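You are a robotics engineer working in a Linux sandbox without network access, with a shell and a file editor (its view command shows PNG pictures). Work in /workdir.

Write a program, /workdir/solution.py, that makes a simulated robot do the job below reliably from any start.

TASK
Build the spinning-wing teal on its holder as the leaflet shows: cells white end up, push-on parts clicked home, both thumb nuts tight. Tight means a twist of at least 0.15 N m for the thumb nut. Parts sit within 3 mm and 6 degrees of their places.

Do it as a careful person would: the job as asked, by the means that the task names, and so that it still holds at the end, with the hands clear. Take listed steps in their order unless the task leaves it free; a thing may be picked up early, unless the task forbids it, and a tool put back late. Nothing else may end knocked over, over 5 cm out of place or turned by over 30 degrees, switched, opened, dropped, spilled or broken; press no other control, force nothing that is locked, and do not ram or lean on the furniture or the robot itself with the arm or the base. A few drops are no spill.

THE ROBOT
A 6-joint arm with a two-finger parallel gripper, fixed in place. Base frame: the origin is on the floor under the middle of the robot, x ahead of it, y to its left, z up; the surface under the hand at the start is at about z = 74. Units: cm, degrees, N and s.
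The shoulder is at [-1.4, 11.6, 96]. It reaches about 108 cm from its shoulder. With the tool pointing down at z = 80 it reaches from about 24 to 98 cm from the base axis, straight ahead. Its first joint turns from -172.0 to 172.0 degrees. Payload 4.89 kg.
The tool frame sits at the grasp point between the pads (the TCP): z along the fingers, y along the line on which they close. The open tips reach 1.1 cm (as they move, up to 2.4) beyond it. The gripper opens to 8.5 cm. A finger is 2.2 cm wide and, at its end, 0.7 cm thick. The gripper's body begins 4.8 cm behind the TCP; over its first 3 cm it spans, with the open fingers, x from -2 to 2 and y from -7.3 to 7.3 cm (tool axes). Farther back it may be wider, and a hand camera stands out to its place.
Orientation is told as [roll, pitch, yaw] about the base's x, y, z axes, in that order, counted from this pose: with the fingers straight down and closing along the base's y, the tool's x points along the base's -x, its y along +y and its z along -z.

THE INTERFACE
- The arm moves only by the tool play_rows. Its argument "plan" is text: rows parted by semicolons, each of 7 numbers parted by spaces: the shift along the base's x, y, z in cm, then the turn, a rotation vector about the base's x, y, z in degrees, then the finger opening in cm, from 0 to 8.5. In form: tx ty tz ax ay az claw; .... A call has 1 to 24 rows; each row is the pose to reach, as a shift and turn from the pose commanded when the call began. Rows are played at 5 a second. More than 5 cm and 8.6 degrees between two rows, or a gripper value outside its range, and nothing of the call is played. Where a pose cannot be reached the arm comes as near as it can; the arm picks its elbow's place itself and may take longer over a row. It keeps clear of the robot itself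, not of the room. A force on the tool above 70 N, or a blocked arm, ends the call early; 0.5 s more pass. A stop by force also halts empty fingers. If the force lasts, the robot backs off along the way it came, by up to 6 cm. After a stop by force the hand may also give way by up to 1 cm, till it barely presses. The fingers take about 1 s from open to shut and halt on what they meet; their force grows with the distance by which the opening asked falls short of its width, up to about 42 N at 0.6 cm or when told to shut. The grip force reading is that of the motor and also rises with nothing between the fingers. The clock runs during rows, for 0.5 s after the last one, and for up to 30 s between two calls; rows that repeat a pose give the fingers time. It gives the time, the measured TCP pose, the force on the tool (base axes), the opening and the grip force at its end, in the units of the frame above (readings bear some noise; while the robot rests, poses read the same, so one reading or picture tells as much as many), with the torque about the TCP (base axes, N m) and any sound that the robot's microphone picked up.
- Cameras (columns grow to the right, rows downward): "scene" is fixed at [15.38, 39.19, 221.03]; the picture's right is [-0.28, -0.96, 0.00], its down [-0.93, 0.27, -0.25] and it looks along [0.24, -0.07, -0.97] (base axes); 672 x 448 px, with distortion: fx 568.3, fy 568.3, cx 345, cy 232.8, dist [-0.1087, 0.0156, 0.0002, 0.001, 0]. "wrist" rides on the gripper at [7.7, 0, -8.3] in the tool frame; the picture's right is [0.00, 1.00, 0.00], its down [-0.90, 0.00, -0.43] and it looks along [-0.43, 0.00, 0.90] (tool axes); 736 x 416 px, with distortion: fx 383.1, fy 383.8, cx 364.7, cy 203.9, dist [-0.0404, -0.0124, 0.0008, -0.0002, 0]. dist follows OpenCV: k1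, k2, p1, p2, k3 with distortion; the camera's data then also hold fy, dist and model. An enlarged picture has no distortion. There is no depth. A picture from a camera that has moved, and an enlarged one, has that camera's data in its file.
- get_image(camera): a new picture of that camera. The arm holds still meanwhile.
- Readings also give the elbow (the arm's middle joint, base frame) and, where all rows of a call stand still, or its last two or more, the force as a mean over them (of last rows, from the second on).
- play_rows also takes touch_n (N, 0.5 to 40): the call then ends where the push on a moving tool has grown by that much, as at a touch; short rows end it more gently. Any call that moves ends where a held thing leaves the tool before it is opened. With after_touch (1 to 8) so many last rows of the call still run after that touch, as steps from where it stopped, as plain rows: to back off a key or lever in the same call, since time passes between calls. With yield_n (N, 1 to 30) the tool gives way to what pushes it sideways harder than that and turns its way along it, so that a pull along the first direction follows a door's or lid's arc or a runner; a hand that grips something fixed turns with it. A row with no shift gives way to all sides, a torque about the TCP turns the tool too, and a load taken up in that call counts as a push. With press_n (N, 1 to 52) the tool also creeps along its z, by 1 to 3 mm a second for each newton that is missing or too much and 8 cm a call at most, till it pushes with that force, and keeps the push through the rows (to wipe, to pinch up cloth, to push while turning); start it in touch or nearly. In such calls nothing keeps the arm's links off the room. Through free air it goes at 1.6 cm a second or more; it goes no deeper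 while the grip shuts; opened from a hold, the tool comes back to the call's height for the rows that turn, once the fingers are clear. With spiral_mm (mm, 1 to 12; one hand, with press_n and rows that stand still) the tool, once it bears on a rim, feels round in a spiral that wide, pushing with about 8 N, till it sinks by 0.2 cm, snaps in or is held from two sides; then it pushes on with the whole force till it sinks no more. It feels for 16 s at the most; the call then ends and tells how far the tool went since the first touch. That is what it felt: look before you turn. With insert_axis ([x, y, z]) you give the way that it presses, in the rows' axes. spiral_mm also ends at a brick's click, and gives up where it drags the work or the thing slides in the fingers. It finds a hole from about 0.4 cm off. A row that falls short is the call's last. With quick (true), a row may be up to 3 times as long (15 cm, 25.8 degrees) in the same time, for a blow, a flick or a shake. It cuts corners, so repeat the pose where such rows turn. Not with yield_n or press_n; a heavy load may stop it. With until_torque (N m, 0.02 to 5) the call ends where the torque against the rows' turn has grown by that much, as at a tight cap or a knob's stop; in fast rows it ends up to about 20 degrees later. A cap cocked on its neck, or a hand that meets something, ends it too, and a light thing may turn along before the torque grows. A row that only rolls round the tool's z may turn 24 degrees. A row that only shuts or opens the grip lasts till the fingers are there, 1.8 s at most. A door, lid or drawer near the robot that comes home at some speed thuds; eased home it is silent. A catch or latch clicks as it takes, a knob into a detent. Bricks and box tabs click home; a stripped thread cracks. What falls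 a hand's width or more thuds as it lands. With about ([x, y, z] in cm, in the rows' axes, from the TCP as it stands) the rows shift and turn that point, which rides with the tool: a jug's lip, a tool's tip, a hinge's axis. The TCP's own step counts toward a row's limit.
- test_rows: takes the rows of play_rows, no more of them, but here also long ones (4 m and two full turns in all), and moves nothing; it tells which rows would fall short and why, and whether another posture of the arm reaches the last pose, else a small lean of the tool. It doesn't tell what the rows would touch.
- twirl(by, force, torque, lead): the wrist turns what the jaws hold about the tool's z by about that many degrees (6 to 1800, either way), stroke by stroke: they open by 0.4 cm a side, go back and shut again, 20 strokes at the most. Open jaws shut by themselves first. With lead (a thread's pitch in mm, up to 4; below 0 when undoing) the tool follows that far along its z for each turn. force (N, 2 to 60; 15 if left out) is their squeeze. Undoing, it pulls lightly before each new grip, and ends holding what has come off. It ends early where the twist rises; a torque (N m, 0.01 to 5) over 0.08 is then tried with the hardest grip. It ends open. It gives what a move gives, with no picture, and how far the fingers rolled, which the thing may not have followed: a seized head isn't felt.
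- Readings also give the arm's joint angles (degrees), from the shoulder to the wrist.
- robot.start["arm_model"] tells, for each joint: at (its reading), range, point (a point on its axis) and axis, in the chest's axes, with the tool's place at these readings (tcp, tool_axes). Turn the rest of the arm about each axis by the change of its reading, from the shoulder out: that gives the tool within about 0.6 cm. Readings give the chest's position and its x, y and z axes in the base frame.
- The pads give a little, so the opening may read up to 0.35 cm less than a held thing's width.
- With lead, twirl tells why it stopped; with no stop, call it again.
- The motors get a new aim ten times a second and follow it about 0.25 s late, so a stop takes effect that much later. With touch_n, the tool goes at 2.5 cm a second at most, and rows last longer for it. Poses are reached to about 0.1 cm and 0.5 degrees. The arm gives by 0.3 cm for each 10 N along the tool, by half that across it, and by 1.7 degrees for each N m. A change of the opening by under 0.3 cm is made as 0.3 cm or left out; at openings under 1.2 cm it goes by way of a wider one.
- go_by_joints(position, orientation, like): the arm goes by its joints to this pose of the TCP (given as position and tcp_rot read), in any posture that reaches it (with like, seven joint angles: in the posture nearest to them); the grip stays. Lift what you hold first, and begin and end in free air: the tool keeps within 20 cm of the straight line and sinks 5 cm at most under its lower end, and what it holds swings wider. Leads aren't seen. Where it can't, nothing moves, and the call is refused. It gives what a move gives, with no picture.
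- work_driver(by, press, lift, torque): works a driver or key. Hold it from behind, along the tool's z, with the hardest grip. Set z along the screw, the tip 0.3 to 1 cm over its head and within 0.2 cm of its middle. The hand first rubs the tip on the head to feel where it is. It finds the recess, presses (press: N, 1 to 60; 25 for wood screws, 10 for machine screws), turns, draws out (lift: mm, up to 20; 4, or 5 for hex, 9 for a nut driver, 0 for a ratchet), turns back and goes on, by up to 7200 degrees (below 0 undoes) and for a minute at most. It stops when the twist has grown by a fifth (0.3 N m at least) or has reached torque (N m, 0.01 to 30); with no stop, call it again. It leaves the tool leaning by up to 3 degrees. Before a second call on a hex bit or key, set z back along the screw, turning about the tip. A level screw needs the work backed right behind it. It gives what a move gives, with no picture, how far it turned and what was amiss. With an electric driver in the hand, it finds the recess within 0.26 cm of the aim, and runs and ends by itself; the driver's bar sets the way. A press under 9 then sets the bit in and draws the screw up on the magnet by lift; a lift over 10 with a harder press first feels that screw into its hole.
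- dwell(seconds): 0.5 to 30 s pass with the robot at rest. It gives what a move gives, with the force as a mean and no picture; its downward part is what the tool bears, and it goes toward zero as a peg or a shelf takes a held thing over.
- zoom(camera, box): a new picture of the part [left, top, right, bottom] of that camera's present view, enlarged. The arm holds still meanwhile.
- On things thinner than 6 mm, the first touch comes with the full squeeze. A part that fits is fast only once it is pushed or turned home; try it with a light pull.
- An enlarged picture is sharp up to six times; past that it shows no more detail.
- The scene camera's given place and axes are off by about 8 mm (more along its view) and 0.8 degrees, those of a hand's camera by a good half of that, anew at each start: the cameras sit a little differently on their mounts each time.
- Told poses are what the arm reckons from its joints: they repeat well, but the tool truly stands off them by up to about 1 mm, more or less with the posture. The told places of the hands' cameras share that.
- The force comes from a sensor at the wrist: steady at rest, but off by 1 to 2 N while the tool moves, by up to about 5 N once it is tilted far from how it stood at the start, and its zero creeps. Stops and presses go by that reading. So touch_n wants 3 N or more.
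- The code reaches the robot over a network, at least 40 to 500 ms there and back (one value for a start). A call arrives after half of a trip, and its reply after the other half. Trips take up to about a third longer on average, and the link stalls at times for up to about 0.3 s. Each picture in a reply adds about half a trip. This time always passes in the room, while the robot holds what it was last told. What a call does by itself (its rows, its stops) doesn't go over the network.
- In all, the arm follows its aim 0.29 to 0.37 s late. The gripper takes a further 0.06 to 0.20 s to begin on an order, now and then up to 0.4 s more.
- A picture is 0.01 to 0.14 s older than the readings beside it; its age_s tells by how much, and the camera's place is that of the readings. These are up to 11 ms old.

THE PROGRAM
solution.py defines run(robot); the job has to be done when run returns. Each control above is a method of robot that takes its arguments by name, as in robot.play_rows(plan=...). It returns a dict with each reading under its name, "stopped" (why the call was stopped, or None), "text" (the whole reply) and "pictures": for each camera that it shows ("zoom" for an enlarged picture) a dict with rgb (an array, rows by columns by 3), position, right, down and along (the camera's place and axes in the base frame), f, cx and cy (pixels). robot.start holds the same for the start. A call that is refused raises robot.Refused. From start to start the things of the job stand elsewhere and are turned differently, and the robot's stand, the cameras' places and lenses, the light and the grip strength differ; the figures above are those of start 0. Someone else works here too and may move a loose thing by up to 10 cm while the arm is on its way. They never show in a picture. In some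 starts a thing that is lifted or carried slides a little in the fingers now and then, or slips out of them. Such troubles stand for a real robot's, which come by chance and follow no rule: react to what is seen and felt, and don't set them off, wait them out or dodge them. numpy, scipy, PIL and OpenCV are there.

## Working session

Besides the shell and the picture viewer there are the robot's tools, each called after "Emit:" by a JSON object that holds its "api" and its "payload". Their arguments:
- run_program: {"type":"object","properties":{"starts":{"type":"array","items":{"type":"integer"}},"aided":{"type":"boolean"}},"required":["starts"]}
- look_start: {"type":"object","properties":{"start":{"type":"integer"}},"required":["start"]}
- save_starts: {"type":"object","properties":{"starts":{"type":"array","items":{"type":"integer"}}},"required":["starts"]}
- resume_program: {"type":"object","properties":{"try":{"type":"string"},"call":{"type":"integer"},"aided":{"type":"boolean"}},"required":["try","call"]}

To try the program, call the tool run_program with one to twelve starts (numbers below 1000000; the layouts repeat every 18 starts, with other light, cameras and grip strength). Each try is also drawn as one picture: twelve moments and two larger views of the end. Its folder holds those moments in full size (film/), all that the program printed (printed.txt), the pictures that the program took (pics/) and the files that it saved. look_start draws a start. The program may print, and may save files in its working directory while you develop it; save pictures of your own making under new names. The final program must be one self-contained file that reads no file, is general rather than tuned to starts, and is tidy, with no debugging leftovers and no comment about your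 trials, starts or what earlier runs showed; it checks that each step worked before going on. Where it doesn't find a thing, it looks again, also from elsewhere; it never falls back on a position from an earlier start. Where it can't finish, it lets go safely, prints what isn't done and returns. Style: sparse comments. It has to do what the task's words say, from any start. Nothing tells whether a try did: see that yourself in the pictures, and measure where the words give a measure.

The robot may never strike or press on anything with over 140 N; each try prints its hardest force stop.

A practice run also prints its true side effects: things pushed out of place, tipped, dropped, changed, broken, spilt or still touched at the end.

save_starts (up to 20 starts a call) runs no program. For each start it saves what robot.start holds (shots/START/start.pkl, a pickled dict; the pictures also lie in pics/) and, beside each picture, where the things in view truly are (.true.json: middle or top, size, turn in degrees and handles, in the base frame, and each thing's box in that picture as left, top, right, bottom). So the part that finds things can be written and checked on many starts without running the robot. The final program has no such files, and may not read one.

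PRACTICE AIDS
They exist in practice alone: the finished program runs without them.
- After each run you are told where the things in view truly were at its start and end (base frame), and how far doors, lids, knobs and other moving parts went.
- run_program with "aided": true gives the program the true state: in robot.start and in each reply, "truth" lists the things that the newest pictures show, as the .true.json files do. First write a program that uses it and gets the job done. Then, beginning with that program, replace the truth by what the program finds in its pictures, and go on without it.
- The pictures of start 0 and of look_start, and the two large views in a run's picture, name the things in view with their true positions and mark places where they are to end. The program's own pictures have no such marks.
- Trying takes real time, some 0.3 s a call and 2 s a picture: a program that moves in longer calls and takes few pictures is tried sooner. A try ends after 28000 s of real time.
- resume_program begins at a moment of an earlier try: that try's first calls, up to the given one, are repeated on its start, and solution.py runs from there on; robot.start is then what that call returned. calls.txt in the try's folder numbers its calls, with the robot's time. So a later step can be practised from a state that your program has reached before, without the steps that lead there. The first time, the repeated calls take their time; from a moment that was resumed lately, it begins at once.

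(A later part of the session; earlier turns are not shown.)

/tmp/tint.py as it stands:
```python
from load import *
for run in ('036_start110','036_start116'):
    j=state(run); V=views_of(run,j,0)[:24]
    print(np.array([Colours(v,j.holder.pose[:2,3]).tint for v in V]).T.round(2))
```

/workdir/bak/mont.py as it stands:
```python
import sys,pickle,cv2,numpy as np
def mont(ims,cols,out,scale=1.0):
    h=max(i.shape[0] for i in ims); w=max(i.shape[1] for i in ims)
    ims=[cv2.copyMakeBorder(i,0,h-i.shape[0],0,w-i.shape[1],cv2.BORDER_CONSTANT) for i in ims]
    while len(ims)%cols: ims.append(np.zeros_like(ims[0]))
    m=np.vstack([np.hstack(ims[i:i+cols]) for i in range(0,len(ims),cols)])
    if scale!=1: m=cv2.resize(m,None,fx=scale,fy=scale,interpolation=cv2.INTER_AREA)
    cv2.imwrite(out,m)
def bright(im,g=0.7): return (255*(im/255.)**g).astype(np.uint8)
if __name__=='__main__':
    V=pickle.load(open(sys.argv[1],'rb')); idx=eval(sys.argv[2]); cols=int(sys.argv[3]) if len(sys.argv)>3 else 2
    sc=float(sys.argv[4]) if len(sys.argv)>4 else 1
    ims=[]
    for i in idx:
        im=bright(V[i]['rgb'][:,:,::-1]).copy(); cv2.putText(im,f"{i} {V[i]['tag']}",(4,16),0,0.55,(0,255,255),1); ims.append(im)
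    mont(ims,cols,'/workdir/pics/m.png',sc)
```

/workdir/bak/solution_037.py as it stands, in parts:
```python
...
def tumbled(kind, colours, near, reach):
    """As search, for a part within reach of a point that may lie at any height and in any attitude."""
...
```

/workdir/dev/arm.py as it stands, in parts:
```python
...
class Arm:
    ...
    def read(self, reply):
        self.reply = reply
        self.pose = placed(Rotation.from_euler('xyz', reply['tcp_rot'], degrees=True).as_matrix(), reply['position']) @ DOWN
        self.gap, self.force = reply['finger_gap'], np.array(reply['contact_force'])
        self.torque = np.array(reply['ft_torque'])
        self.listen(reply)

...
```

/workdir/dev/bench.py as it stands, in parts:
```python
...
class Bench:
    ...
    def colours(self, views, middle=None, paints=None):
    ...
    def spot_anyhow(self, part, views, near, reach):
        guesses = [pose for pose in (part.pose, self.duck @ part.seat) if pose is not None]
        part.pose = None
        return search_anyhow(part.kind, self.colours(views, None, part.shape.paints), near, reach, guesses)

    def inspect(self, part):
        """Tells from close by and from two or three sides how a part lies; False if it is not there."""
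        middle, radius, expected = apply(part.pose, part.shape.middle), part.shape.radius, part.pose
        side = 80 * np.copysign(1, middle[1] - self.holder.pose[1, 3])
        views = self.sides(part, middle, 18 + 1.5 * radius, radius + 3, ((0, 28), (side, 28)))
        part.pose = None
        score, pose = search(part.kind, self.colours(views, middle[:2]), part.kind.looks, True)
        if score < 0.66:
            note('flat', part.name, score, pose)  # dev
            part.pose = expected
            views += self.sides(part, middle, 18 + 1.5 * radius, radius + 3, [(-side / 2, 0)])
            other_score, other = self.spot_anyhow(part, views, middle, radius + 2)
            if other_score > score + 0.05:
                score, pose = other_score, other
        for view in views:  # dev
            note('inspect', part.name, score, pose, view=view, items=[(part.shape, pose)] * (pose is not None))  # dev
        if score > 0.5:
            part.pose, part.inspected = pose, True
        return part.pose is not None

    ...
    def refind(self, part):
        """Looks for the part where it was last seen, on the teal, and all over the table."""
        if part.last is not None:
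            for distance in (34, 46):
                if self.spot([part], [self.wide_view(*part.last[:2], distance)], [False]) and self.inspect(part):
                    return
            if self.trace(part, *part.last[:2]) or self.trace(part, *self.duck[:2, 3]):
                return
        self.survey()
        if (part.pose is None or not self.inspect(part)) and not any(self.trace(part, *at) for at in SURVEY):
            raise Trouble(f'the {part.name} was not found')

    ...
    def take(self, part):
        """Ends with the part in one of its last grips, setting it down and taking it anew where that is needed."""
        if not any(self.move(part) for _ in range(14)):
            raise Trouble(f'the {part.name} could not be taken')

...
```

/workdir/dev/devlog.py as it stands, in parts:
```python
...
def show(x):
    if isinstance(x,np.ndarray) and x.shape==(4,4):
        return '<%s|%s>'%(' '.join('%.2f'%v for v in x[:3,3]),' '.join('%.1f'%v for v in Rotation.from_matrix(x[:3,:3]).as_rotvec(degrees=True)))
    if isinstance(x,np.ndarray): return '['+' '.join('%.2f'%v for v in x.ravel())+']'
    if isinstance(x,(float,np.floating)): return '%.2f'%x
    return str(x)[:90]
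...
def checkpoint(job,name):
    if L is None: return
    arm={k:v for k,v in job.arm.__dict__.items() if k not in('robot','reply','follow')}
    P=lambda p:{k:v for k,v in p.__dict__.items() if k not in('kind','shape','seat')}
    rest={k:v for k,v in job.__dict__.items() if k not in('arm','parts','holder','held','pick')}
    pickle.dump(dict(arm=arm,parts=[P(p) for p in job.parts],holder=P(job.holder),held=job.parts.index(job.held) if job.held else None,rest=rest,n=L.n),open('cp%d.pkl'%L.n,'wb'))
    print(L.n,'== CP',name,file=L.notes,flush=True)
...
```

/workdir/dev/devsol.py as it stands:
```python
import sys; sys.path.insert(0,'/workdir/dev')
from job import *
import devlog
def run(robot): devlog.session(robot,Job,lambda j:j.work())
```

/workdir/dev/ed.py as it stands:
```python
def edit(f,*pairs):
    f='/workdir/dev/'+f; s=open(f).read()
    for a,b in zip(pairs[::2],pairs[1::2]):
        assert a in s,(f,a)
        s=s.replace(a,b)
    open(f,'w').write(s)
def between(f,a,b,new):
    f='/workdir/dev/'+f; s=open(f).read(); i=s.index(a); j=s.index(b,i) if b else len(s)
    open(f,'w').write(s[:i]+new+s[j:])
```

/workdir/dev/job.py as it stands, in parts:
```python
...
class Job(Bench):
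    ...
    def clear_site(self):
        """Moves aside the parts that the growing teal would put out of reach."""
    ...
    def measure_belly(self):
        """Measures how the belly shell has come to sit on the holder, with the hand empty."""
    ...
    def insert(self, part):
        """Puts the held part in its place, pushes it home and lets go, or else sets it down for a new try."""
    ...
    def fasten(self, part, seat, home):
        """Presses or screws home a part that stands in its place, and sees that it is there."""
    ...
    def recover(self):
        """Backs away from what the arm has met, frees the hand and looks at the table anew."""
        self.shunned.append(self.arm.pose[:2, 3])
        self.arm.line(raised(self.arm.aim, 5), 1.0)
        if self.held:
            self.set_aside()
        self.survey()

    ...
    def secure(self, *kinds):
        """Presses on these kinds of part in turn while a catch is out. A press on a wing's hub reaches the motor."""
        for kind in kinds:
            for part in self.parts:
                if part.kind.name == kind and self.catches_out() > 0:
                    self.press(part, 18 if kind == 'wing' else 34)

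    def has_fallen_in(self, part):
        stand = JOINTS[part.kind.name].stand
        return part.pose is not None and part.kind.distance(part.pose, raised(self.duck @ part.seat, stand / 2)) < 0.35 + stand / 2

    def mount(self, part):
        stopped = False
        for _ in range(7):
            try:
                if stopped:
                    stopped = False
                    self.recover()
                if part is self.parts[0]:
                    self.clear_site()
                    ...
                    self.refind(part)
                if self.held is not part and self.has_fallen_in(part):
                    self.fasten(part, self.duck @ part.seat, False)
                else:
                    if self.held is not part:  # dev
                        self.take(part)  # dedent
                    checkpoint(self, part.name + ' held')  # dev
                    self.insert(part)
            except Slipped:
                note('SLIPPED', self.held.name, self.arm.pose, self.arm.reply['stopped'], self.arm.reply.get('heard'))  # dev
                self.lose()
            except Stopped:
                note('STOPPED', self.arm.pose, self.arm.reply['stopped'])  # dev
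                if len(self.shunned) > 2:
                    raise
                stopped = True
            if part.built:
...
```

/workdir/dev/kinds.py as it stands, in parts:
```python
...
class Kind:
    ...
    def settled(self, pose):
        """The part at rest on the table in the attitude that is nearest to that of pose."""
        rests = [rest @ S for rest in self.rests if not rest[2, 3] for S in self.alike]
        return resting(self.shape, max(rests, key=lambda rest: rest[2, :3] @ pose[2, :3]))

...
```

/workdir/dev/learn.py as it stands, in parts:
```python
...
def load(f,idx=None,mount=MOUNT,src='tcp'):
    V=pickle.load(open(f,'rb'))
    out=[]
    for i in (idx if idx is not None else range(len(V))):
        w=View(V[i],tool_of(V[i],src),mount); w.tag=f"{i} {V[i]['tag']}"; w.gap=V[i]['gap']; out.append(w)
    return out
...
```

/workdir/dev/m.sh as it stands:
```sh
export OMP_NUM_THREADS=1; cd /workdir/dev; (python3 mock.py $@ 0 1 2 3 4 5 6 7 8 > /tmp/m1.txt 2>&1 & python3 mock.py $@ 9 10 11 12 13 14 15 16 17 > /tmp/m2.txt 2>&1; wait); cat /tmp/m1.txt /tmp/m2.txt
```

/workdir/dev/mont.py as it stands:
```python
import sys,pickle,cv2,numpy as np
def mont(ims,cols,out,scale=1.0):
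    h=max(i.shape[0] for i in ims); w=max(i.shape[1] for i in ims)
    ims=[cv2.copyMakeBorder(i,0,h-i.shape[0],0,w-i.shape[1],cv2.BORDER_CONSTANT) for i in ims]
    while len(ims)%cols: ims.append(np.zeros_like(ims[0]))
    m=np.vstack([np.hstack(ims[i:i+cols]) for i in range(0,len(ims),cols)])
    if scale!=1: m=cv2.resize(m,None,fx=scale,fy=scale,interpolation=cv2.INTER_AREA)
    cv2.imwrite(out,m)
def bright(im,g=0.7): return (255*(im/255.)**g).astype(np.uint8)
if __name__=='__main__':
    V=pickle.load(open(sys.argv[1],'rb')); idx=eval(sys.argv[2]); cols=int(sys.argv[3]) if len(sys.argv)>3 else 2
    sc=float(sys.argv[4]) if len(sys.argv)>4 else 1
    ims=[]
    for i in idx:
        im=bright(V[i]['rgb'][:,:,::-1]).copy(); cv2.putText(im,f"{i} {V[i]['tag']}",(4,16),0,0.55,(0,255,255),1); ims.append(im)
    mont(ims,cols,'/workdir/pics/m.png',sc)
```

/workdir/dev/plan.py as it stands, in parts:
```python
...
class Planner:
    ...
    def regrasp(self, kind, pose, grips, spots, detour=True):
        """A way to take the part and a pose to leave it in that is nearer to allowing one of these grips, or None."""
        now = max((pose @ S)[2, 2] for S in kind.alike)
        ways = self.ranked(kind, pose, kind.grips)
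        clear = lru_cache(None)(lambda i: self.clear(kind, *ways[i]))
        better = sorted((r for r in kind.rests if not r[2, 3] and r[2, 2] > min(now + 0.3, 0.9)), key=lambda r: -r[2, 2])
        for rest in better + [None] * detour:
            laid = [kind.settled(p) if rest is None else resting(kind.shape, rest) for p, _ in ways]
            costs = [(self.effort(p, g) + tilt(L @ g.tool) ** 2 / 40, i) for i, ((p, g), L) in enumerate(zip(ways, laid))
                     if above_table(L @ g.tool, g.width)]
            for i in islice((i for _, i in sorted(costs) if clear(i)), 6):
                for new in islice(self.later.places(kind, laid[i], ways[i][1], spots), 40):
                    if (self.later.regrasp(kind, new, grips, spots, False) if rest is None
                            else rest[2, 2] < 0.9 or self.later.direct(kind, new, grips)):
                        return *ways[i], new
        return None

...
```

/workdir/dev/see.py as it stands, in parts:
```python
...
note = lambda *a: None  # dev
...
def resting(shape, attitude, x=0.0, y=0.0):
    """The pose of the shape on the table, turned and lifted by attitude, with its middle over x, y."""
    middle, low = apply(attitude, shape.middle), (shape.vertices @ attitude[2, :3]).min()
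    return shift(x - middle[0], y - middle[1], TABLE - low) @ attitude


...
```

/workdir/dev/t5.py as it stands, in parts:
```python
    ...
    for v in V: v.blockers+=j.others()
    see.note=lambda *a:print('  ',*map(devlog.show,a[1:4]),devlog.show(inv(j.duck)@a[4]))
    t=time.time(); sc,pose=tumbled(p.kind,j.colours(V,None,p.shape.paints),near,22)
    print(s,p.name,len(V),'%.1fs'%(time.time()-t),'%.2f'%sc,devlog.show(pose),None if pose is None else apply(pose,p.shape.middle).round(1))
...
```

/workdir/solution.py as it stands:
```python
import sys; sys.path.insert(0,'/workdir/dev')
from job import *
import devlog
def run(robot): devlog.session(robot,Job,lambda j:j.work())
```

```bash
cd /workdir; python3 - <<'E'
import sys; sys.path.insert(0,'/workdir/dev')
from ed import *
edit('plan.py',"""            laid = [kind.settled(p) if rest is None else resting(kind.shape, rest) for p, _ in ways]
""","""            laid = [level @ p if rest is None else resting(kind.shape, rest) for p, _ in ways]
""","        now = max((pose @ S)[2, 2] for S in kind.alike)\n","        now, level = max((pose @ S)[2, 2] for S in kind.alike), kind.settled(pose) @ inv(pose)\n")
edit('bench.py',"""        if part.last is not None:
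            for distance""","""        part.sorted = False
        if part.last is not None:
            for distance""")
between('job.py',"    def mount(self","            except Slipped",'''    def prepare(self, part):
        if part is self.parts[0]:
            self.clear_site()
        elif part.kind.name in ('motor', 'back'):
            self.secure(*('bridge', 'receiver', 'motor') * (part.kind.name == 'back'))
            self.measure_belly()

    def mount(self, part):
        stopped = prepared = False
        prepared = self.held is part  # dev
        for _ in range(8):
            try:
                if stopped:
                    stopped = False
                    self.recover()
                if not prepared:
                    self.prepare(part)
                    prepared = True
                checkpoint(self, part.name)  # dev
                if part.pose is None:
                    self.refind(part)
                if self.has_fallen_in(part):
                    note('FELL IN', part.name)  # dev
                    self.fasten(part, self.duck @ part.seat, False)
                else:
                    if self.held is not part:  # dev
                        self.take(part)  # dedent
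                    checkpoint(self, part.name + ' held')  # dev
                    self.insert(part)
''')
edit('job.py',"        return part.pose is not None and part.kind.distance","        return part.kind.distance")
edit('t5.py',"sc,pose=tumbled(p.kind,j.colours(V,None,p.shape.paints),near,22)","sc,pose=j.spot_anyhow(p,V,near,22)","*map(devlog.show,a[1:4]),devlog.show(inv(j.duck)@a[4])","*map(devlog.show,a[1:3]),devlog.show(inv(j.duck)@a[3])")
E
sed -i '1i import sys; sys.path.insert(0,"/workdir/dev")' /tmp/tint.py; python3 /tmp/tint.py; cat dev/m.sh; sh dev/m.sh | cut -c1-200 | grep -c .;  sh dev/m.sh -r 1 | grep '~\|TROUBLE\|REACH\|Error' | cut -c1-250; grep -h ' inspect ' runs/034*/notes.txt | awk '{for(i=3;i<=NF;i++) if($i ~ /^0\.[0-9]+$/){print $(i-1),$i; break}}' | sort | uniq | awk '{a[$1]=a[$1]" "$2}END{for(k in a)print k,a[k]}'
```

```text
[[ 5.11  5.16  5.2   5.08  5.13  5.25  5.12  5.12  5.12  5.09  5.1   5.08
   5.1   5.12  5.09  5.23  5.24  5.22  5.12  5.07  5.08  5.21  5.11  5.01]
 [ 0.03  0.03  0.03  0.03  0.03  0.03  0.03  0.03  0.03  0.03  0.03  0.03
   0.03  0.03  0.03  0.03  0.03  0.03  0.03  0.03  0.03  0.03  0.03  0.03]
 [-0.19 -0.19 -0.19 -0.19 -0.19 -0.19 -0.2  -0.19 -0.2  -0.19 -0.2  -0.2
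  -0.19 -0.19 -0.19 -0.19 -0.19 -0.19 -0.2  -0.14 -0.19 -0.2  -0.19 -0.2 ]]
[[ 5.18  5.23  5.24  5.28  5.27  5.24  5.19  5.23  5.17  5.29  5.19  5.17
   5.17  5.17  5.11  5.14  5.14  5.28  5.19  5.15  5.21  5.4   5.23  5.25]
 [ 0.1   0.1   0.1   0.1   0.1   0.1   0.1   0.1   0.1   0.1   0.1   0.1
   0.1   0.1   0.1   0.09  0.1   0.1   0.1   0.1   0.1   0.1   0.1   0.1 ]
 [-0.22 -0.22 -0.22 -0.22 -0.22 -0.22 -0.22 -0.22 -0.22 -0.22 -0.23 -0.22
  -0.22 -0.22 -0.22 -0.21 -0.22 -0.22 -0.22 -0.23 -0.22 -0.22 -0.22 -0.21]]
export OMP_NUM_THREADS=1; cd /workdir/dev; (python3 mock.py $@ 0 1 2 3 4 5 6 7 8 > /tmp/m1.txt 2>&1 & python3 mock.py $@ 9 10 11 12 13 14 15 16 17 > /tmp/m2.txt 2>&1; wait); cat /tmp/m1.txt /tmp/m2.txt
18
tail  0.93 0.96 0.97
nut  0.81 0.86 0.87 0.91 0.92 0.93
cell  0.79 0.80 0.81 0.85 0.86
motor  0.78 0.80 0.82
wing  0.85
shell  0.68 0.71
bridge  0.97
receiver  0.78 0.83 0.85 0.86 0.87 0.89 0.90 0.91 0.92 0.93 0.94 0.95
head  0.78 0.79 0.80 0.81 0.82 0.83 0.84 0.85 0.86 0.87 0.88 0.89 0.91 0.92
```

```bash
cd /workdir; sh dev/m.sh | grep '~\|TROUBLE\|REACH\|Error' | cut -c1-250; sed -i 's/        if score < 0.66:/        if score < 0.75:/' dev/bench.py; echo 0.3 > dev/drops.txt; cp dev/devsol.py solution.py; cat dev/sum.py dev/n.sh
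```

```text
12 15s 1489 wing motor~holder moto>0@66,-2 bell moto rece>0@66,-2 rece44>45@63,-1 rece cell brid tail back nut head9>8@64,-18 head44>45@66,-19 head wing
"""summary of runs: python3 dev/sum.py 033"""
import sys,glob,re
for d in sorted(glob.glob(f'/workdir/runs/{sys.argv[1]}_*')):
    L=open(d+'/notes.txt',errors='ignore').read().split('\n'); cur=''; ev=[]
    for l in L:
        m=re.match(r'\d+ held (.*?) [\d.]+ <',l)
        if m: cur=m.group(1).split()[-1][:4] if 'shell' not in m.group(1) else m.group(1)[:4]
        n=l.split(' ')[0]
        if 'SLIPPED' in l: ev.append(n+':~'+re.search('SLIPPED (.*?) <',l).group(1).replace(' shell','').split()[-1])
        elif re.search('STOPPED|TROUBLE|EXC|room for',l): ev.append(l[:70])
        elif ' spiral ' in l: ev.append(n+':spiral '+cur)
        elif ' press ' in l and cur!='tail': ev.append(n+':press '+cur)
        elif ' clicks ' in l: ev.append(l.split(' ',1)[1])
        m=re.match(r'\d+ (placed|locate|inspect|held) (.*?) ([\d.]+) [<N]',l)
        if m and float(m.group(3))<0.5: ev.append(f'{n}:{m.group(1)} {m.group(2)} {m.group(3)}')
    log=open(d+'/log.txt',errors='ignore').read()
    for w in ('pop','crack','out of r','leant'):
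        if w in log: ev.append(w+'x%d'%log.count(w))
    print(d.split('_')[-1],'touch',sum(' touch ' in l for l in L),'tight',sum(' tight ' in l for l in L),'|','; '.join(dict.fromkeys(ev)))
d=/workdir/runs/$1; grep -v ' spot \| CP \| spun ' $d/notes.txt | sed 's/stopped in row.*//' | cut -c1-${2:-150}
```

Emit:
{"api": "run_program", "payload": {"starts": [134,135,136,137,138,139,140,141,142,143,144,145]}}

```text
start 134: the program ran to its end; ended at 1545 s after 659 calls; force stops 0; side effects: none; picture: runs/041_start134/film.png
truly, at the start (base frame, cm): battery cell middle [35.4, 8.5, 75.6], turned 52.0 degrees; battery cell middle [38.2, 62.3, 75.6], turned -15.0 degrees; teal tail middle [65.0, 20.3, 74.4], turned -162.0 degrees; back shell middle [53.4, 49.9, 77.2], turned -178.0 degrees; belly shell middle [47.5, 32.3, 78.5], turned -171.0 degrees; wing motor middle [60.6, 9.6, 76.2], turned -27.0 degrees; battery bridge middle [35.3, 50.6, 74.5], turned 159.0 degrees; remote receiver middle [65.8, 30.9, 74.6], turned 84.0 degrees; thumb nut middle [36.9, 69.0, 74.7], turned 122.0 degrees; thumb nut middle [59.5, 65.6, 74.7], turned 168.0 degrees; teal head middle [60.3, -2.8, 75.7], turned 13.0 degrees; decoy wing middle [39.0, -12.8, 76.0], turned 0.0 degrees; decoy wing middle [49.5, -11.6, 76.0], turned -1.0 degrees
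truly, at the end (base frame, cm): teal tail middle [62.0, 19.0, 81.5], turned -180.0 degrees; back shell middle [49.9, 19.0, 85.2], turned 180.0 degrees; belly shell middle [49.6, 19.0, 82.5], turned 180.0 degrees; thumb nut middle [59.6, 19.0, 85.2], turned 44.0 degrees; thumb nut middle [43.0, 19.0, 86.4], turned 112.0 degrees; teal head middle [37.1, 19.0, 86.4], turned 180.0 degrees; decoy wing middle [48.1, 4.9, 82.0], turned 0.0 degrees; decoy wing middle [48.3, 33.1, 82.0], turned 180.0 degrees; leaflet middle [82.6, 20.6, 87.3], turned -92.0 degrees
The teal is built.

start 135: the program ran to its end; ended at 258 s after 109 calls; force stops 0; side effects: none; picture: runs/041_start135/film.png
truly, at the start (base frame, cm): battery cell middle [42.9, 11.5, 75.6], turned -148.0 degrees; battery cell middle [58.9, 73.5, 75.6], turned 177.0 degrees; teal tail middle [39.6, -14.7, 74.4], turned -49.0 degrees; back shell middle [61.3, 49.0, 77.2], turned -180.0 degrees; belly shell middle [54.6, 34.9, 78.5], turned 174.0 degrees; wing motor middle [55.8, 4.3, 76.2], turned -48.0 degrees; battery bridge middle [50.5, 64.6, 74.5], turned -94.0 degrees; remote receiver middle [64.7, 10.8, 74.6], turned 26.0 degrees; thumb nut middle [62.8, 68.2, 74.7], turned -125.0 degrees; thumb nut middle [80.1, 55.6, 74.7], turned -54.0 degrees; teal head middle [75.0, 34.3, 75.7], turned -19.0 degrees; decoy wing middle [49.5, -12.0, 76.0], turned -5.0 degrees; decoy wing middle [60.3, -14.0, 76.0], turned 0.0 degrees
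truly, at the end (base frame, cm): battery cell middle [42.9, 11.5, 75.6], turned -148.0 degrees; battery cell middle [58.9, 73.5, 75.6], turned 177.0 degrees; teal tail middle [39.6, -14.7, 74.4], turned -49.0 degrees; back shell middle [61.3, 49.0, 77.2], turned -180.0 degrees; belly shell middle [59.6, 19.0, 82.5], turned 180.0 degrees; wing motor middle [57.4, 19.0, 81.6], turned -180.0 degrees; battery bridge middle [50.5, 64.6, 74.5], turned -94.0 degrees; remote receiver middle [61.6, 19.6, 81.7], turned -1.0 degrees; thumb nut middle [62.8, 68.2, 74.7], turned -125.0 degrees; thumb nut middle [80.1, 55.6, 74.7], turned -54.0 degrees; teal head middle [75.0, 34.3, 75.7], turned -19.0 degrees; decoy wing middle [49.5, -12.0, 76.0], turned -5.0 degrees; decoy wing middle [60.3, -14.0, 76.0], turned 0.0 degrees; leaflet middle [91.6, 22.8, 87.3], turned -90.0 degrees
Not done: there is no way to take the receiver; not in place: receiver, front cell, rear cell, battery bridge, tail, back shell, front thumb nut, rear thumb nut, head, right wing, left wing

start 136: the program ran to its end; ended at 1430 s after 557 calls; force stops 0; side effects: none; picture: runs/041_start136/film.png
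truly, at the start (base frame, cm): battery cell middle [64.1, 19.0, 75.6], turned -6.0 degrees; battery cell middle [63.5, 63.3, 75.6], turned -88.0 degrees; teal tail middle [68.7, -20.0, 74.4], turned 179.0 degrees; back shell middle [57.1, 45.8, 77.2], turned -2.0 degrees; belly shell middle [55.3, 31.6, 78.5], turned 176.0 degrees; wing motor middle [49.0, 5.0, 76.2], turned -66.0 degrees; battery bridge middle [38.3, 57.3, 74.5], turned -5.0 degrees; remote receiver middle [36.1, 24.8, 74.6], turned 126.0 degrees; thumb nut middle [37.8, 48.0, 74.7], turned 147.0 degrees; thumb nut middle [34.0, 66.7, 74.7], turned -69.0 degrees; teal head middle [71.3, 14.4, 75.7], turned -172.0 degrees; decoy wing middle [44.9, -17.5, 76.0], turned 5.0 degrees; decoy wing middle [55.3, -19.0, 76.0], turned 0.0 degrees
truly, at the end (base frame, cm): battery cell middle [66.0, 4.0, 75.6], turned -30.0 degrees; battery cell middle [63.5, 63.3, 75.6], turned -88.0 degrees; teal tail middle [68.7, -20.0, 74.4], turned 179.0 degrees; back shell middle [57.1, 45.8, 77.2], turned -2.0 degrees; belly shell middle [54.6, 14.0, 82.5], turned -180.0 degrees; wing motor middle [52.4, 14.0, 81.6], turned -180.0 degrees; battery bridge middle [38.3, 57.3, 74.5], turned -5.0 degrees; thumb nut middle [37.8, 48.0, 74.7], turned 147.0 degrees; thumb nut middle [34.0, 66.7, 74.7], turned -69.0 degrees; teal head middle [52.1, -2.0, 75.7], turned -46.0 degrees; decoy wing middle [44.9, -17.5, 76.0], turned 5.0 degrees; decoy wing middle [55.3, -19.0, 76.0], turned 0.0 degrees
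Not done: the receiver was not found; not in place: receiver, front cell, rear cell, battery bridge, tail, back shell, front thumb nut, rear thumb nut, head, right wing, left wing

start 137: the program ran to its end; ended at 1279 s after 612 calls; force stops 0; side effects: none; picture: runs/041_start137/film.png
truly, at the start (base frame, cm): battery cell middle [47.3, 43.9, 75.6], turned -21.0 degrees; battery cell middle [43.3, 67.9, 75.6], turned 151.0 degrees; teal tail middle [55.5, 8.0, 74.4], turned -27.0 degrees; back shell middle [65.0, 56.5, 77.2], turned 180.0 degrees; belly shell middle [60.1, 34.5, 78.5], turned 2.0 degrees; wing motor middle [54.6, 18.4, 76.2], turned 102.0 degrees; battery bridge middle [62.0, 73.9, 74.5], turned -158.0 degrees; remote receiver middle [65.6, 13.2, 74.6], turned -49.0 degrees; thumb nut middle [44.7, 58.8, 74.7], turned 173.0 degrees; thumb nut middle [54.2, 67.0, 74.7], turned -110.0 degrees; teal head middle [76.7, 2.5, 75.7], turned 153.0 degrees; decoy wing middle [54.0, -7.5, 76.0], turned -3.0 degrees; decoy wing middle [65.3, -9.0, 76.0], turned 0.0 degrees
truly, at the end (base frame, cm): teal tail middle [77.0, 23.9, 81.5], turned -180.0 degrees; back shell middle [64.9, 24.0, 85.2], turned 179.0 degrees; belly shell middle [64.6, 24.0, 82.5], turned 180.0 degrees; thumb nut middle [58.0, 24.0, 86.4], turned 98.0 degrees; thumb nut middle [74.6, 24.0, 85.2], turned 174.0 degrees; teal head middle [52.1, 24.0, 86.4], turned 180.0 degrees; decoy wing middle [63.2, 9.9, 82.0], turned 0.0 degrees; decoy wing middle [63.2, 38.1, 82.0], turned 180.0 degrees; leaflet middle [92.6, 32.1, 87.3], turned -91.0 degrees
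The teal is built.

start 138: the program ran to its end; ended at 1738 s after 688 calls; force stops 0; side effects: none; picture: runs/041_start138/film.png
truly, at the start (base frame, cm): battery cell middle [35.4, 7.1, 75.6], turned 75.0 degrees; battery cell middle [56.7, 59.4, 75.6], turned -61.0 degrees; teal tail middle [47.2, 2.7, 74.4], turned 91.0 degrees; back shell middle [56.2, 47.2, 77.2], turned 174.0 degrees; belly shell middle [50.6, 30.0, 78.5], turned 180.0 degrees; wing motor middle [45.8, 14.1, 76.2], turned -106.0 degrees; battery bridge middle [35.5, 42.6, 74.5], turned -25.0 degrees; remote receiver middle [57.2, 2.9, 74.6], turned -179.0 degrees; thumb nut middle [38.3, 59.0, 74.7], turned -75.0 degrees; thumb nut middle [66.1, 62.5, 74.7], turned 87.0 degrees; teal head middle [77.3, -15.7, 75.7], turned -166.0 degrees; decoy wing middle [45.6, -19.2, 76.0], turned 4.0 degrees; decoy wing middle [55.3, -19.0, 76.0], turned 0.0 degrees
truly, at the end (base frame, cm): teal tail middle [67.0, 13.9, 81.5], turned 179.0 degrees; back shell middle [54.8, 14.1, 85.2], turned 179.0 degrees; belly shell middle [54.6, 14.0, 82.5], turned 180.0 degrees; thumb nut middle [48.0, 14.0, 86.4], turned -144.0 degrees; thumb nut middle [64.6, 13.9, 85.2], turned 31.0 degrees; teal head middle [42.0, 14.2, 86.4], turned 179.0 degrees; decoy wing middle [45.1, -19.4, 76.0], turned 1.0 degrees; decoy wing middle [52.6, 0.3, 74.5], turned -65.0 degrees; leaflet middle [82.9, 13.3, 87.3], turned -79.0 degrees
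Not done: there is no way to take the right wing; not in place: right wing, left wing

start 139: the program ran to its end; ended at 1351 s after 635 calls; force stops 0; side effects: none; picture: runs/041_start139/film.png
truly, at the start (base frame, cm): battery cell middle [33.7, 14.8, 75.6], turned -140.0 degrees; battery cell middle [37.0, 54.6, 75.6], turned 66.0 degrees; teal tail middle [56.9, -7.5, 74.4], turned -17.0 degrees; back shell middle [51.3, 39.0, 77.2], turned -180.0 degrees; belly shell middle [44.1, 25.0, 78.5], turned 7.0 degrees; wing motor middle [42.9, -6.6, 76.2], turned -119.0 degrees; battery bridge middle [48.5, 55.4, 74.5], turned -171.0 degrees; remote receiver middle [31.9, -11.5, 74.6], turned -104.0 degrees; thumb nut middle [70.4, 36.7, 74.7], turned -22.0 degrees; thumb nut middle [43.8, 47.7, 74.7], turned 105.0 degrees; teal head middle [37.9, 7.0, 75.7], turned 56.0 degrees; decoy wing middle [40.0, -21.8, 76.0], turned 2.0 degrees; decoy wing middle [50.3, -24.0, 76.0], turned 0.0 degrees
truly, at the end (base frame, cm): teal tail middle [62.0, 8.9, 81.5], turned 179.0 degrees; back shell middle [49.9, 9.1, 85.2], turned 179.0 degrees; belly shell middle [49.6, 9.0, 82.5], turned 180.0 degrees; thumb nut middle [59.6, 9.0, 85.2], turned -63.0 degrees; thumb nut middle [43.0, 9.0, 86.4], turned 34.0 degrees; teal head middle [37.0, 9.1, 86.4], turned 180.0 degrees; decoy wing middle [48.1, -5.1, 82.0], turned 0.0 degrees; decoy wing middle [48.3, 23.1, 82.0], turned 180.0 degrees; leaflet middle [74.6, 2.2, 87.3], turned -97.0 degrees
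The teal is built.

start 140: the program ran to its end; ended at 1899 s after 864 calls; force stops 0; side effects: none; picture: runs/041_start140/film.png
truly, at the start (base frame, cm): battery cell middle [47.3, 49.9, 75.6], turned 158.0 degrees; battery cell middle [41.8, 58.5, 75.6], turned -106.0 degrees; teal tail middle [74.1, 14.6, 74.4], turned 80.0 degrees; back shell middle [65.1, 59.8, 77.2], turned -171.0 degrees; belly shell middle [49.7, 30.7, 78.5], turned 49.0 degrees; wing motor middle [40.2, -0.1, 76.2], turned -8.0 degrees; battery bridge middle [43.9, 64.9, 74.5], turned -76.0 degrees; remote receiver middle [59.3, 10.5, 74.6], turned 54.0 degrees; thumb nut middle [64.6, 73.0, 74.7], turned -49.0 degrees; thumb nut middle [36.0, 59.2, 74.7], turned -20.0 degrees; teal head middle [72.9, 2.3, 75.7], turned -170.0 degrees; decoy wing middle [50.5, -7.4, 76.0], turned 2.0 degrees; decoy wing middle [60.3, -9.0, 76.0], turned 0.0 degrees
truly, at the end (base frame, cm): teal tail middle [72.1, 24.0, 81.5], turned 179.0 degrees; back shell middle [59.9, 24.0, 85.2], turned -180.0 degrees; belly shell middle [59.6, 24.0, 82.5], turned -180.0 degrees; thumb nut middle [69.6, 24.0, 85.2], turned -110.0 degrees; thumb nut middle [53.0, 24.0, 86.4], turned -98.0 degrees; teal head middle [67.7, -0.3, 75.4], turned -159.0 degrees; decoy wing middle [50.5, -7.4, 76.0], turned 2.0 degrees; decoy wing middle [60.3, -9.0, 76.0], turned 0.0 degrees; leaflet middle [92.3, 18.9, 87.3], turned -92.0 degrees
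Not done: the head could not be taken; not in place: head, right wing, left wing

start 141: the program ran to its end; ended at 423 s after 179 calls; force stops 0; side effects: none; picture: runs/041_start141/film.png
truly, at the start (base frame, cm): battery cell middle [33.2, 39.7, 75.6], turned -34.0 degrees; battery cell middle [46.7, 55.7, 75.6], turned -124.0 degrees; teal tail middle [65.6, 1.7, 74.4], turned 122.0 degrees; back shell middle [52.2, 43.5, 77.2], turned -178.0 degrees; belly shell middle [39.3, 21.5, 78.5], turned 61.0 degrees; wing motor middle [55.8, 0.1, 76.2], turned -167.0 degrees; battery bridge middle [63.9, 56.4, 74.5], turned -21.0 degrees; remote receiver middle [66.0, 20.1, 74.6], turned 145.0 degrees; thumb nut middle [40.7, 54.7, 74.7], turned 37.0 degrees; thumb nut middle [41.0, 60.8, 74.7], turned 34.0 degrees; teal head middle [63.8, 28.5, 75.7], turned 28.0 degrees; decoy wing middle [39.6, -17.8, 76.0], turned 0.0 degrees; decoy wing middle [50.4, -17.8, 76.0], turned -2.0 degrees; leaflet middle [81.7, 14.0, 87.3], turned -90.0 degrees
truly, at the end (base frame, cm): battery cell middle [33.2, 39.7, 75.6], turned -34.0 degrees; battery cell middle [53.4, 11.6, 81.0], turned -151.0 degrees; teal tail middle [65.6, 1.7, 74.4], turned 122.0 degrees; back shell middle [52.2, 43.5, 77.2], turned -178.0 degrees; belly shell middle [49.6, 14.0, 82.5], turned -180.0 degrees; wing motor middle [47.4, 14.0, 81.6], turned -180.0 degrees; battery bridge middle [63.9, 56.4, 74.5], turned -21.0 degrees; remote receiver middle [51.6, 14.0, 81.7], turned -179.0 degrees; thumb nut middle [40.7, 54.7, 74.7], turned 37.0 degrees; thumb nut middle [41.0, 60.8, 74.7], turned 34.0 degrees; teal head middle [63.8, 28.5, 75.7], turned 28.0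 degrees; decoy wing middle [39.6, -17.8, 76.0], turned 0.0 degrees; decoy wing middle [50.4, -17.8, 76.0], turned -2.0 degrees; leaflet middle [81.7, 14.0, 87.3], turned -90.0 degrees
Not done: there is no way to take the front cell; not in place: front cell, rear cell, battery bridge, tail, back shell, front thumb nut, rear thumb nut, head, right wing, left wing

start 142: the program ran to its end; ended at 467 s after 222 calls; force stops 0; side effects: teal cell1 on the floor; picture: runs/041_start142/film.png
truly, at the start (base frame, cm): battery cell middle [32.5, 46.6, 75.6], turned 71.0 degrees; battery cell middle [33.3, 53.6, 75.6], turned -173.0 degrees; teal tail middle [60.7, 10.1, 74.4], turned 83.0 degrees; back shell middle [52.7, 53.6, 77.2], turned -180.0 degrees; belly shell middle [57.4, 39.8, 78.5], turned 180.0 degrees; wing motor middle [35.3, 37.1, 76.2], turned 98.0 degrees; battery bridge middle [29.7, 67.8, 74.5], turned 157.0 degrees; remote receiver middle [66.2, -0.3, 74.6], turned -178.0 degrees; thumb nut middle [30.2, 60.3, 74.7], turned -158.0 degrees; thumb nut middle [60.7, 68.8, 74.7], turned 147.0 degrees; teal head middle [67.6, 27.7, 75.7], turned -178.0 degrees; decoy wing middle [39.3, -9.0, 76.0], turned 0.0 degrees; decoy wing middle [49.8, -9.4, 76.0], turned 0.0 degrees
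truly, at the end (base frame, cm): battery cell middle [54.3, 24.1, 81.0], turned 33.0 degrees; teal tail middle [60.7, 10.1, 74.4], turned 83.0 degrees; back shell middle [52.7, 53.6, 77.2], turned -180.0 degrees; belly shell middle [49.6, 24.0, 82.5], turned -180.0 degrees; wing motor middle [47.4, 24.0, 81.6], turned -180.0 degrees; battery bridge middle [29.7, 67.8, 74.5], turned 157.0 degrees; remote receiver middle [51.6, 24.0, 81.7], turned -180.0 degrees; thumb nut middle [30.2, 60.3, 74.7], turned -158.0 degrees; thumb nut middle [60.7, 68.8, 74.7], turned 147.0 degrees; teal head middle [67.6, 27.7, 75.7], turned -178.0 degrees; decoy wing middle [39.3, -9.0, 76.0], turned 0.0 degrees; decoy wing middle [49.8, -9.4, 76.0], turned 0.0 degrees; leaflet middle [83.0, 29.1, 87.3], turned -89.0 degrees
Not done: there is no way to take the rear cell; not in place: rear cell, battery bridge, tail, back shell, front thumb nut, rear thumb nut, head, right wing, left wing

start 143: the program ran to its end; ended at 2656 s after 862 calls; force stops 0; side effects: none; picture: runs/041_start143/film.png
truly, at the start (base frame, cm): battery cell middle [38.3, 38.3, 75.6], turned -21.0 degrees; battery cell middle [42.3, 55.2, 75.6], turned -100.0 degrees; teal tail middle [49.8, 8.4, 74.4], turned 34.0 degrees; back shell middle [54.8, 60.7, 77.2], turned 81.0 degrees; belly shell middle [62.8, 34.9, 78.5], turned -12.0 degrees; wing motor middle [44.0, 0.5, 76.2], turned -92.0 degrees; battery bridge middle [41.1, 64.7, 74.5], turned 112.0 degrees; remote receiver middle [60.7, 10.4, 74.6], turned 36.0 degrees; thumb nut middle [41.9, 46.7, 74.7], turned -40.0 degrees; thumb nut middle [82.0, 57.5, 74.7], turned -130.0 degrees; teal head middle [68.9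, 9.5, 75.7], turned -82.0 degrees; decoy wing middle [49.3, -14.0, 76.0], turned 0.0 degrees; decoy wing middle [60.5, -13.1, 76.0], turned -6.0 degrees
truly, at the end (base frame, cm): battery cell middle [66.6, 19.0, 81.0], turned -165.0 degrees; battery cell middle [64.4, 19.0, 81.0], turned -149.0 degrees; teal tail middle [72.0, 19.0, 81.5], turned 179.0 degrees; back shell middle [64.5, 44.4, 77.1], turned 173.0 degrees; belly shell middle [59.6, 19.0, 82.5], turned -180.0 degrees; wing motor middle [57.4, 19.0, 81.6], turned -180.0 degrees; battery bridge middle [65.5, 19.0, 83.4], turned 0.0 degrees; remote receiver middle [61.6, 19.0, 81.7], turned 0.0 degrees; thumb nut middle [41.9, 46.7, 74.7], turned -40.0 degrees; teal head middle [68.4, -6.6, 75.6], turned -151.0 degrees; decoy wing middle [49.3, -14.0, 76.0], turned 0.0 degrees; decoy wing middle [60.4, -13.1, 76.0], turned -6.0 degrees
Not done: the arm was stopped on its way: None; not in place: back shell, front thumb nut, rear thumb nut, head, right wing, left wing

start 144: the program ran to its end; ended at 930 s after 419 calls; force stops 0; side effects: none; picture: runs/041_start144/film.png
truly, at the start (base frame, cm): battery cell middle [47.8, 23.0, 75.6], turned -154.0 degrees; battery cell middle [43.1, 47.4, 75.6], turned -53.0 degrees; teal tail middle [74.7, 35.1, 74.4], turned -8.0 degrees; back shell middle [73.6, 50.8, 77.2], turned 172.0 degrees; belly shell middle [55.8, 34.7, 78.5], turned -177.0 degrees; wing motor middle [74.5, 23.7, 76.2], turned -14.0 degrees; battery bridge middle [71.2, 62.7, 74.5], turned -67.0 degrees; remote receiver middle [69.7, 2.4, 74.6], turned -139.0 degrees; thumb nut middle [47.7, 58.5, 74.7], turned 144.0 degrees; thumb nut middle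 [44.7, 64.1, 74.7], turned -7.0 degrees; teal head middle [56.7, 4.8, 75.7], turned 74.0 degrees; decoy wing middle [49.3, -14.0, 76.0], turned 0.0 degrees; decoy wing middle [60.3, -14.0, 76.0], turned 0.0 degrees; leaflet middle [92.7, 18.2, 87.3], turned -92.0 degrees
truly, at the end (base frame, cm): battery cell middle [64.4, 19.0, 81.0], turned -179.0 degrees; teal tail middle [72.0, 19.0, 81.5], turned 179.0 degrees; back shell middle [62.2, 39.8, 77.1], turned 165.0 degrees; belly shell middle [59.6, 19.0, 82.5], turned 180.0 degrees; wing motor middle [57.4, 19.0, 81.6], turned 180.0 degrees; battery bridge middle [65.5, 19.0, 83.4], turned 180.0 degrees; remote receiver middle [61.6, 19.0, 81.7], turned 0.0 degrees; thumb nut middle [47.7, 58.5, 74.7], turned 144.0 degrees; thumb nut middle [44.7, 64.1, 74.7], turned -7.0 degrees; teal head middle [56.7, 4.8, 75.7], turned 74.0 degrees; decoy wing middle [49.3, -14.0, 76.0], turned 0.0 degrees; decoy wing middle [60.3, -14.0, 76.0], turned 0.0 degrees; leaflet middle [92.7, 18.2, 87.3], turned -92.0 degrees
Not done: there is no way to take the back shell; not in place: back shell, front thumb nut, rear thumb nut, head, right wing, left wing

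start 145: the program ran to its end; ended at 1477 s after 715 calls; force stops 0; side effects: none; picture: runs/041_start145/film.png
truly, at the start (base frame, cm): battery cell middle [61.2, 41.7, 75.6], turned -128.0 degrees; battery cell middle [73.1, 76.8, 75.6], turned -125.0 degrees; teal tail middle [77.9, 29.9, 74.4], turned -86.0 degrees; back shell middle [77.5, 55.0, 77.2], turned -179.0 degrees; belly shell middle [47.3, 30.1, 78.5], turned -76.0 degrees; wing motor middle [47.4, 7.3, 76.2], turned -129.0 degrees; battery bridge middle [72.9, 40.0, 74.5], turned -11.0 degrees; remote receiver middle [79.2, 19.0, 74.6], turned 171.0 degrees; thumb nut middle [58.0, 60.5, 74.7], turned -54.0 degrees; thumb nut middle [48.6, 57.6, 74.7], turned 16.0 degrees; teal head middle [62.1, 10.9, 75.7], turned 97.0 degrees; decoy wing middle [54.2, -9.2, 76.0], turned 1.0 degrees; decoy wing middle [65.3, -9.0, 76.0], turned 0.0 degrees
truly, at the end (base frame, cm): teal tail middle [77.0, 23.9, 81.5], turned 180.0 degrees; back shell middle [64.9, 24.0, 85.2], turned 179.0 degrees; belly shell middle [64.6, 24.0, 82.5], turned 180.0 degrees; thumb nut middle [74.6, 24.0, 85.2], turned -127.0 degrees; thumb nut middle [58.0, 24.1, 86.4], turned -58.0 degrees; teal head middle [52.0, 24.1, 86.4], turned 179.0 degrees; decoy wing middle [63.1, 10.0, 82.0], turned -1.0 degrees; decoy wing middle [63.3, 38.1, 82.0], turned 179.0 degrees; leaflet middle [97.1, 22.7, 87.3], turned -89.0 degrees
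The teal is built.
```

```bash
cd /workdir; rm dev/drops.txt; sed -i "s/elif re.search('STOPPED|TROUBLE|EXC|room for',l)/elif re.search('STOPPED|TROUBLE|EXC|room for|FELL',l)/; s/        elif ' spiral ' in l/        elif ' MISS ' in l: ev.append(n+':MISS')\n        elif ' trace ' in l: ev.append(n+':trace '+re.search(r' (\\\\d\\\\.\\\\d+) ',l).group(1))\n        elif ' spiral ' in l/" dev/sum.py; python3 dev/sum.py 041 | cut -c1-520
```

```text
start134 touch 18 tight 4 | 64:~motor; 132:~receiver; 144:trace 0.80; 257:~back; 273:~back; 289:~back; 411:~nut; 536:~head; 550:~head; 594:locate right wing 0.40; 608:~wing; clicks 7 0 0
start135 touch 2 tight 0 | 87:~receiver; 99:trace 0.87; 108 TROUBLE there is no way to take the receiver
start136 touch 3 tight 0 | 28:~motor; 41:MISS; 56:~motor; 140:~receiver; 152:trace 0.00; 159:trace 0.34; 165:inspect receiver 0.42; 201:trace 0.49; 210 room for receiver head; 231:locate receiver 0.00; 242:trace 0.39; 248:inspect receiver 0.26; 255:trace 0.48; 261:inspect receiver 0.29; 297:trace 0.62; 303:inspect receiver 0.32; 310:trace 0.44; 316:inspect receiver 0.38; 323:trace 0.34; 331:locate receiver 0.41; 342:trace 0.63; 348:inspect receiver 0.37; 355:trace 0.43; 361:inspect receiver 0.43; 397:trace 0.53; 40
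start137 touch 16 tight 4 | 101:~receiver; 150:~receiver; 192:~cell; 206:~cell; 305:~back; clicks 7 0 0
start138 touch 12 tight 4 | 98:~receiver; 162:~cell; 174:trace 0.80; 187:~cell; 201:~cell; 289:~tail; 450:~nut; 464:~nut; 600:~head; 614:~head; 662:~wing; 678:~wing; 687 TROUBLE there is no way to take the right wing
start139 touch 14 tight 4 | 102:~receiver; 114:trace 0.00; 121:trace 0.41; 127:inspect receiver 0.28; 156:~receiver; 266:~tail; 524:~head; 555:~head; clicks 7 0 0
start140 touch 12 tight 4 | 128:~bridge; 140:trace 0.92; 214:held battery bridge 0.39; 245:~bridge; 287:held battery bridge 0.40; 383:~tail; 436:locate back shell 0.17; 449:~back; 695:~head; 706:MISS; 718:MISS; 730:MISS; 742:MISS; 754:MISS; 766:MISS; 778:MISS; 790:MISS; 802:MISS; 814:MISS; 826:MISS; 838:MISS; 850:MISS; 862:MISS; 863 TROUBLE the head could not be taken
start141 touch 5 tight 0 | 51:~motor; 63:trace 0.65; 77:~motor; 160:~cell; 172:trace 0.55; 178 TROUBLE there is no way to take the front cell
start142 touch 8 tight 0 | 28:~belly; 43:held belly shell 0.49; 127:~cell; 139:trace 0.00; 146:trace 0.33; 152:inspect front cell 0.29; 188:spiral cell; 196:spiral cell; 221 TROUBLE there is no way to take the rear cell
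start143 touch 8 tight 0 | 31:MISS; 46:~head; 63:~head; 78:~belly; 113:~motor; 129:~motor; 138 room for wing motor tail; 140:locate tail 0.07; 148:~motor; 226:~cell; 309:~tail; 366:~back; 378:trace 0.27; 384:inspect back shell 0.38; 391:trace 0.24; 397:inspect back shell 0.35; 432:trace 0.18; 439:inspect back shell 0.20; 446:trace 0.14; 452:inspect back shell 0.26; 459:trace 0.23; 465:inspect back shell 0.33; 472:trace 0.18; 478:inspect back shell 0.21; 485:trace 0.30; 491:inspect back shell 0.35; 492 STOPPED <63.8
start144 touch 7 tight 0 | 29:held wing motor 0.39; 98:~receiver; 115:~receiver; 205:~bridge; 251:~tail; 266:~tail; 305:~back; 317:trace 0.32; 323:inspect back shell 0.31; 330:trace 0.27; 336:inspect back shell 0.25; 371:trace 0.17; 379:inspect back shell 0.18; 386:trace 0.15; 392:inspect back shell 0.27; 399:trace 0.33; 405:inspect back shell 0.33; 412:trace 0.27; 418 TROUBLE there is no way to take the back shell; out of rx1
start145 touch 18 tight 4 | 45:~belly; 137:spiral rece; 190:~bridge; 236:~tail; 268:~tail; 306:~back; 519:~head; 528 room for head left wing; 547:locate head 0.16; 560:~head; 684:~wing; clicks 7 0 0
```

```bash
cd /workdir; cat dev/om.py; for s in 135 141 140 138 142; do echo == $s; sh dev/n.sh 041_start$s 140 | tail -7; done; python3 - <<'E'
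import json,glob
for i in (12,13):
    for f in glob.glob(f'/workdir/shots/{i}/pics/*.true.json'):
        d=json.load(open(f)); d=d if isinstance(d,list) else d.get('things',d)
        print(i,[ (t['centre'],t.get('turn',t.get('yaw'))) for t in d if t['name']=='leaflet'])
print(eval(open('/workdir/dev/leaf.txt').read())[12],eval(open('/workdir/dev/leaf.txt').read())[13])
E
```

```text
import sys,cv2
sys.path.insert(0,'/workdir/dev')
from mont import mont
d=sys.argv[1]; idx=eval(sys.argv[2]); sc=float(sys.argv[3]) if len(sys.argv)>3 else 1
mont([cv2.imread(f'/workdir/runs/{d}/o{i}.jpg') for i in idx],int(round(2/sc)) if len(idx)>1 else 1,'/workdir/pics/m.png',sc)
== 135
103 flat receiver 0.00 None
105 inspect receiver 0.72 <61.62 17.37 80.86|0.7 97.4 150.6> #20
105 inspect receiver 0.72 <61.62 17.37 80.86|0.7 97.4 150.6> #21
105 inspect receiver 0.72 <61.62 17.37 80.86|0.7 97.4 150.6> #22
107 locate receiver 0.82 <0.00 -0.03 0.03|-0.0 -0.0 0.0> #23
108 ends 0.40 <61.62 17.38 80.82|0.8 97.4 150.6> #24
108 TROUBLE there is no way to take the receiver
== 141
172 trace front cell 0.55 <49.93 8.68 78.64|-6.7 -13.0 -163.7> #36
172 trace front cell 0.55 <49.93 8.68 78.64|-6.7 -13.0 -163.7> #37
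176 flat front cell 0.33 <42.58 4.79 74.83|-123.2 8.5 123.2>
178 inspect front cell 0.57 <53.50 11.58 79.49|-2.2 0.7 161.2> #38
178 inspect front cell 0.57 <53.50 11.58 79.49|-2.2 0.7 161.2> #39
178 inspect front cell 0.57 <53.50 11.58 79.49|-2.2 0.7 161.2> #40
178 TROUBLE there is no way to take the front cell
== 140
848 locate head 0.73 <-0.02 -0.01 0.01|-0.0 -0.2 0.0> #168
850 MISS head <0.03 -0.09 -1.00|0.0 -0.1 0.1> [0.60 -3.20 -1.00] [0.55 0.17 0.02]
857 inspect head 0.88 <68.80 2.88 75.59|-14.5 110.6 -117.3> #169
857 inspect head 0.88 <68.80 2.88 75.59|-14.5 110.6 -117.3> #170
860 locate head 0.64 <0.07 0.02 0.06|-0.2 -2.5 0.3> #171
862 MISS head <0.10 -0.05 -1.12|-0.4 -0.0 -0.1> [1.00 -3.30 -1.00] [0.43 0.13 0.01]
863 TROUBLE the head could not be taken
== 138
677 DROP right wing 15 [1.91 -9.01 15.26]
678 SLIPPED right wing <56.43 5.79 93.16|36.5 -175.4 4.9> None thud
685 flat right wing 0.74 <59.60 3.68 74.88|0.6 -2.2 25.2>
687 inspect right wing 0.74 <59.60 3.68 74.88|0.6 -2.2 25.2> #127
687 inspect right wing 0.74 <59.60 3.68 74.88|0.6 -2.2 25.2> #128
687 inspect right wing 0.74 <59.60 3.68 74.88|0.6 -2.2 25.2> #129
687 TROUBLE there is no way to take the right wing
== 142
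210 locate front cell 0.84 <-0.02 -0.01 0.03|0.0 -0.0 0.0> #47
213 pick front cell -0.05 <0.01 0.02 -0.02|0.1 0.0 -0.2> [0.10 0.40 1.20]
216 held front cell 0.86 <0.04 0.01 0.00|0.0 -1.6 -0.0> free 0.86 <0.06 0.00 -0.03|-0.0 -1.8 -0.1> #48
216 mark 0.79 <-0.01 0.03 0.01|-0.0 0.0 -0.0> #49
218 touch <0.05 -0.06 0.06|0.2 0.5 -0.2> 5 [-0.10 0.50 0.70] None
221 placed front cell 0.96 <0.11 -0.06 0.15|0.1 0.2 0.1> #50
221 TROUBLE there is no way to take the rear cell
12 []
12 []
13 [([74.6, 2.2, 87.3], -97.0)]
13 [([74.6, 2.2, 87.3], -97.0)]
(74.3, 12.0) (65.3, 3.0)
```

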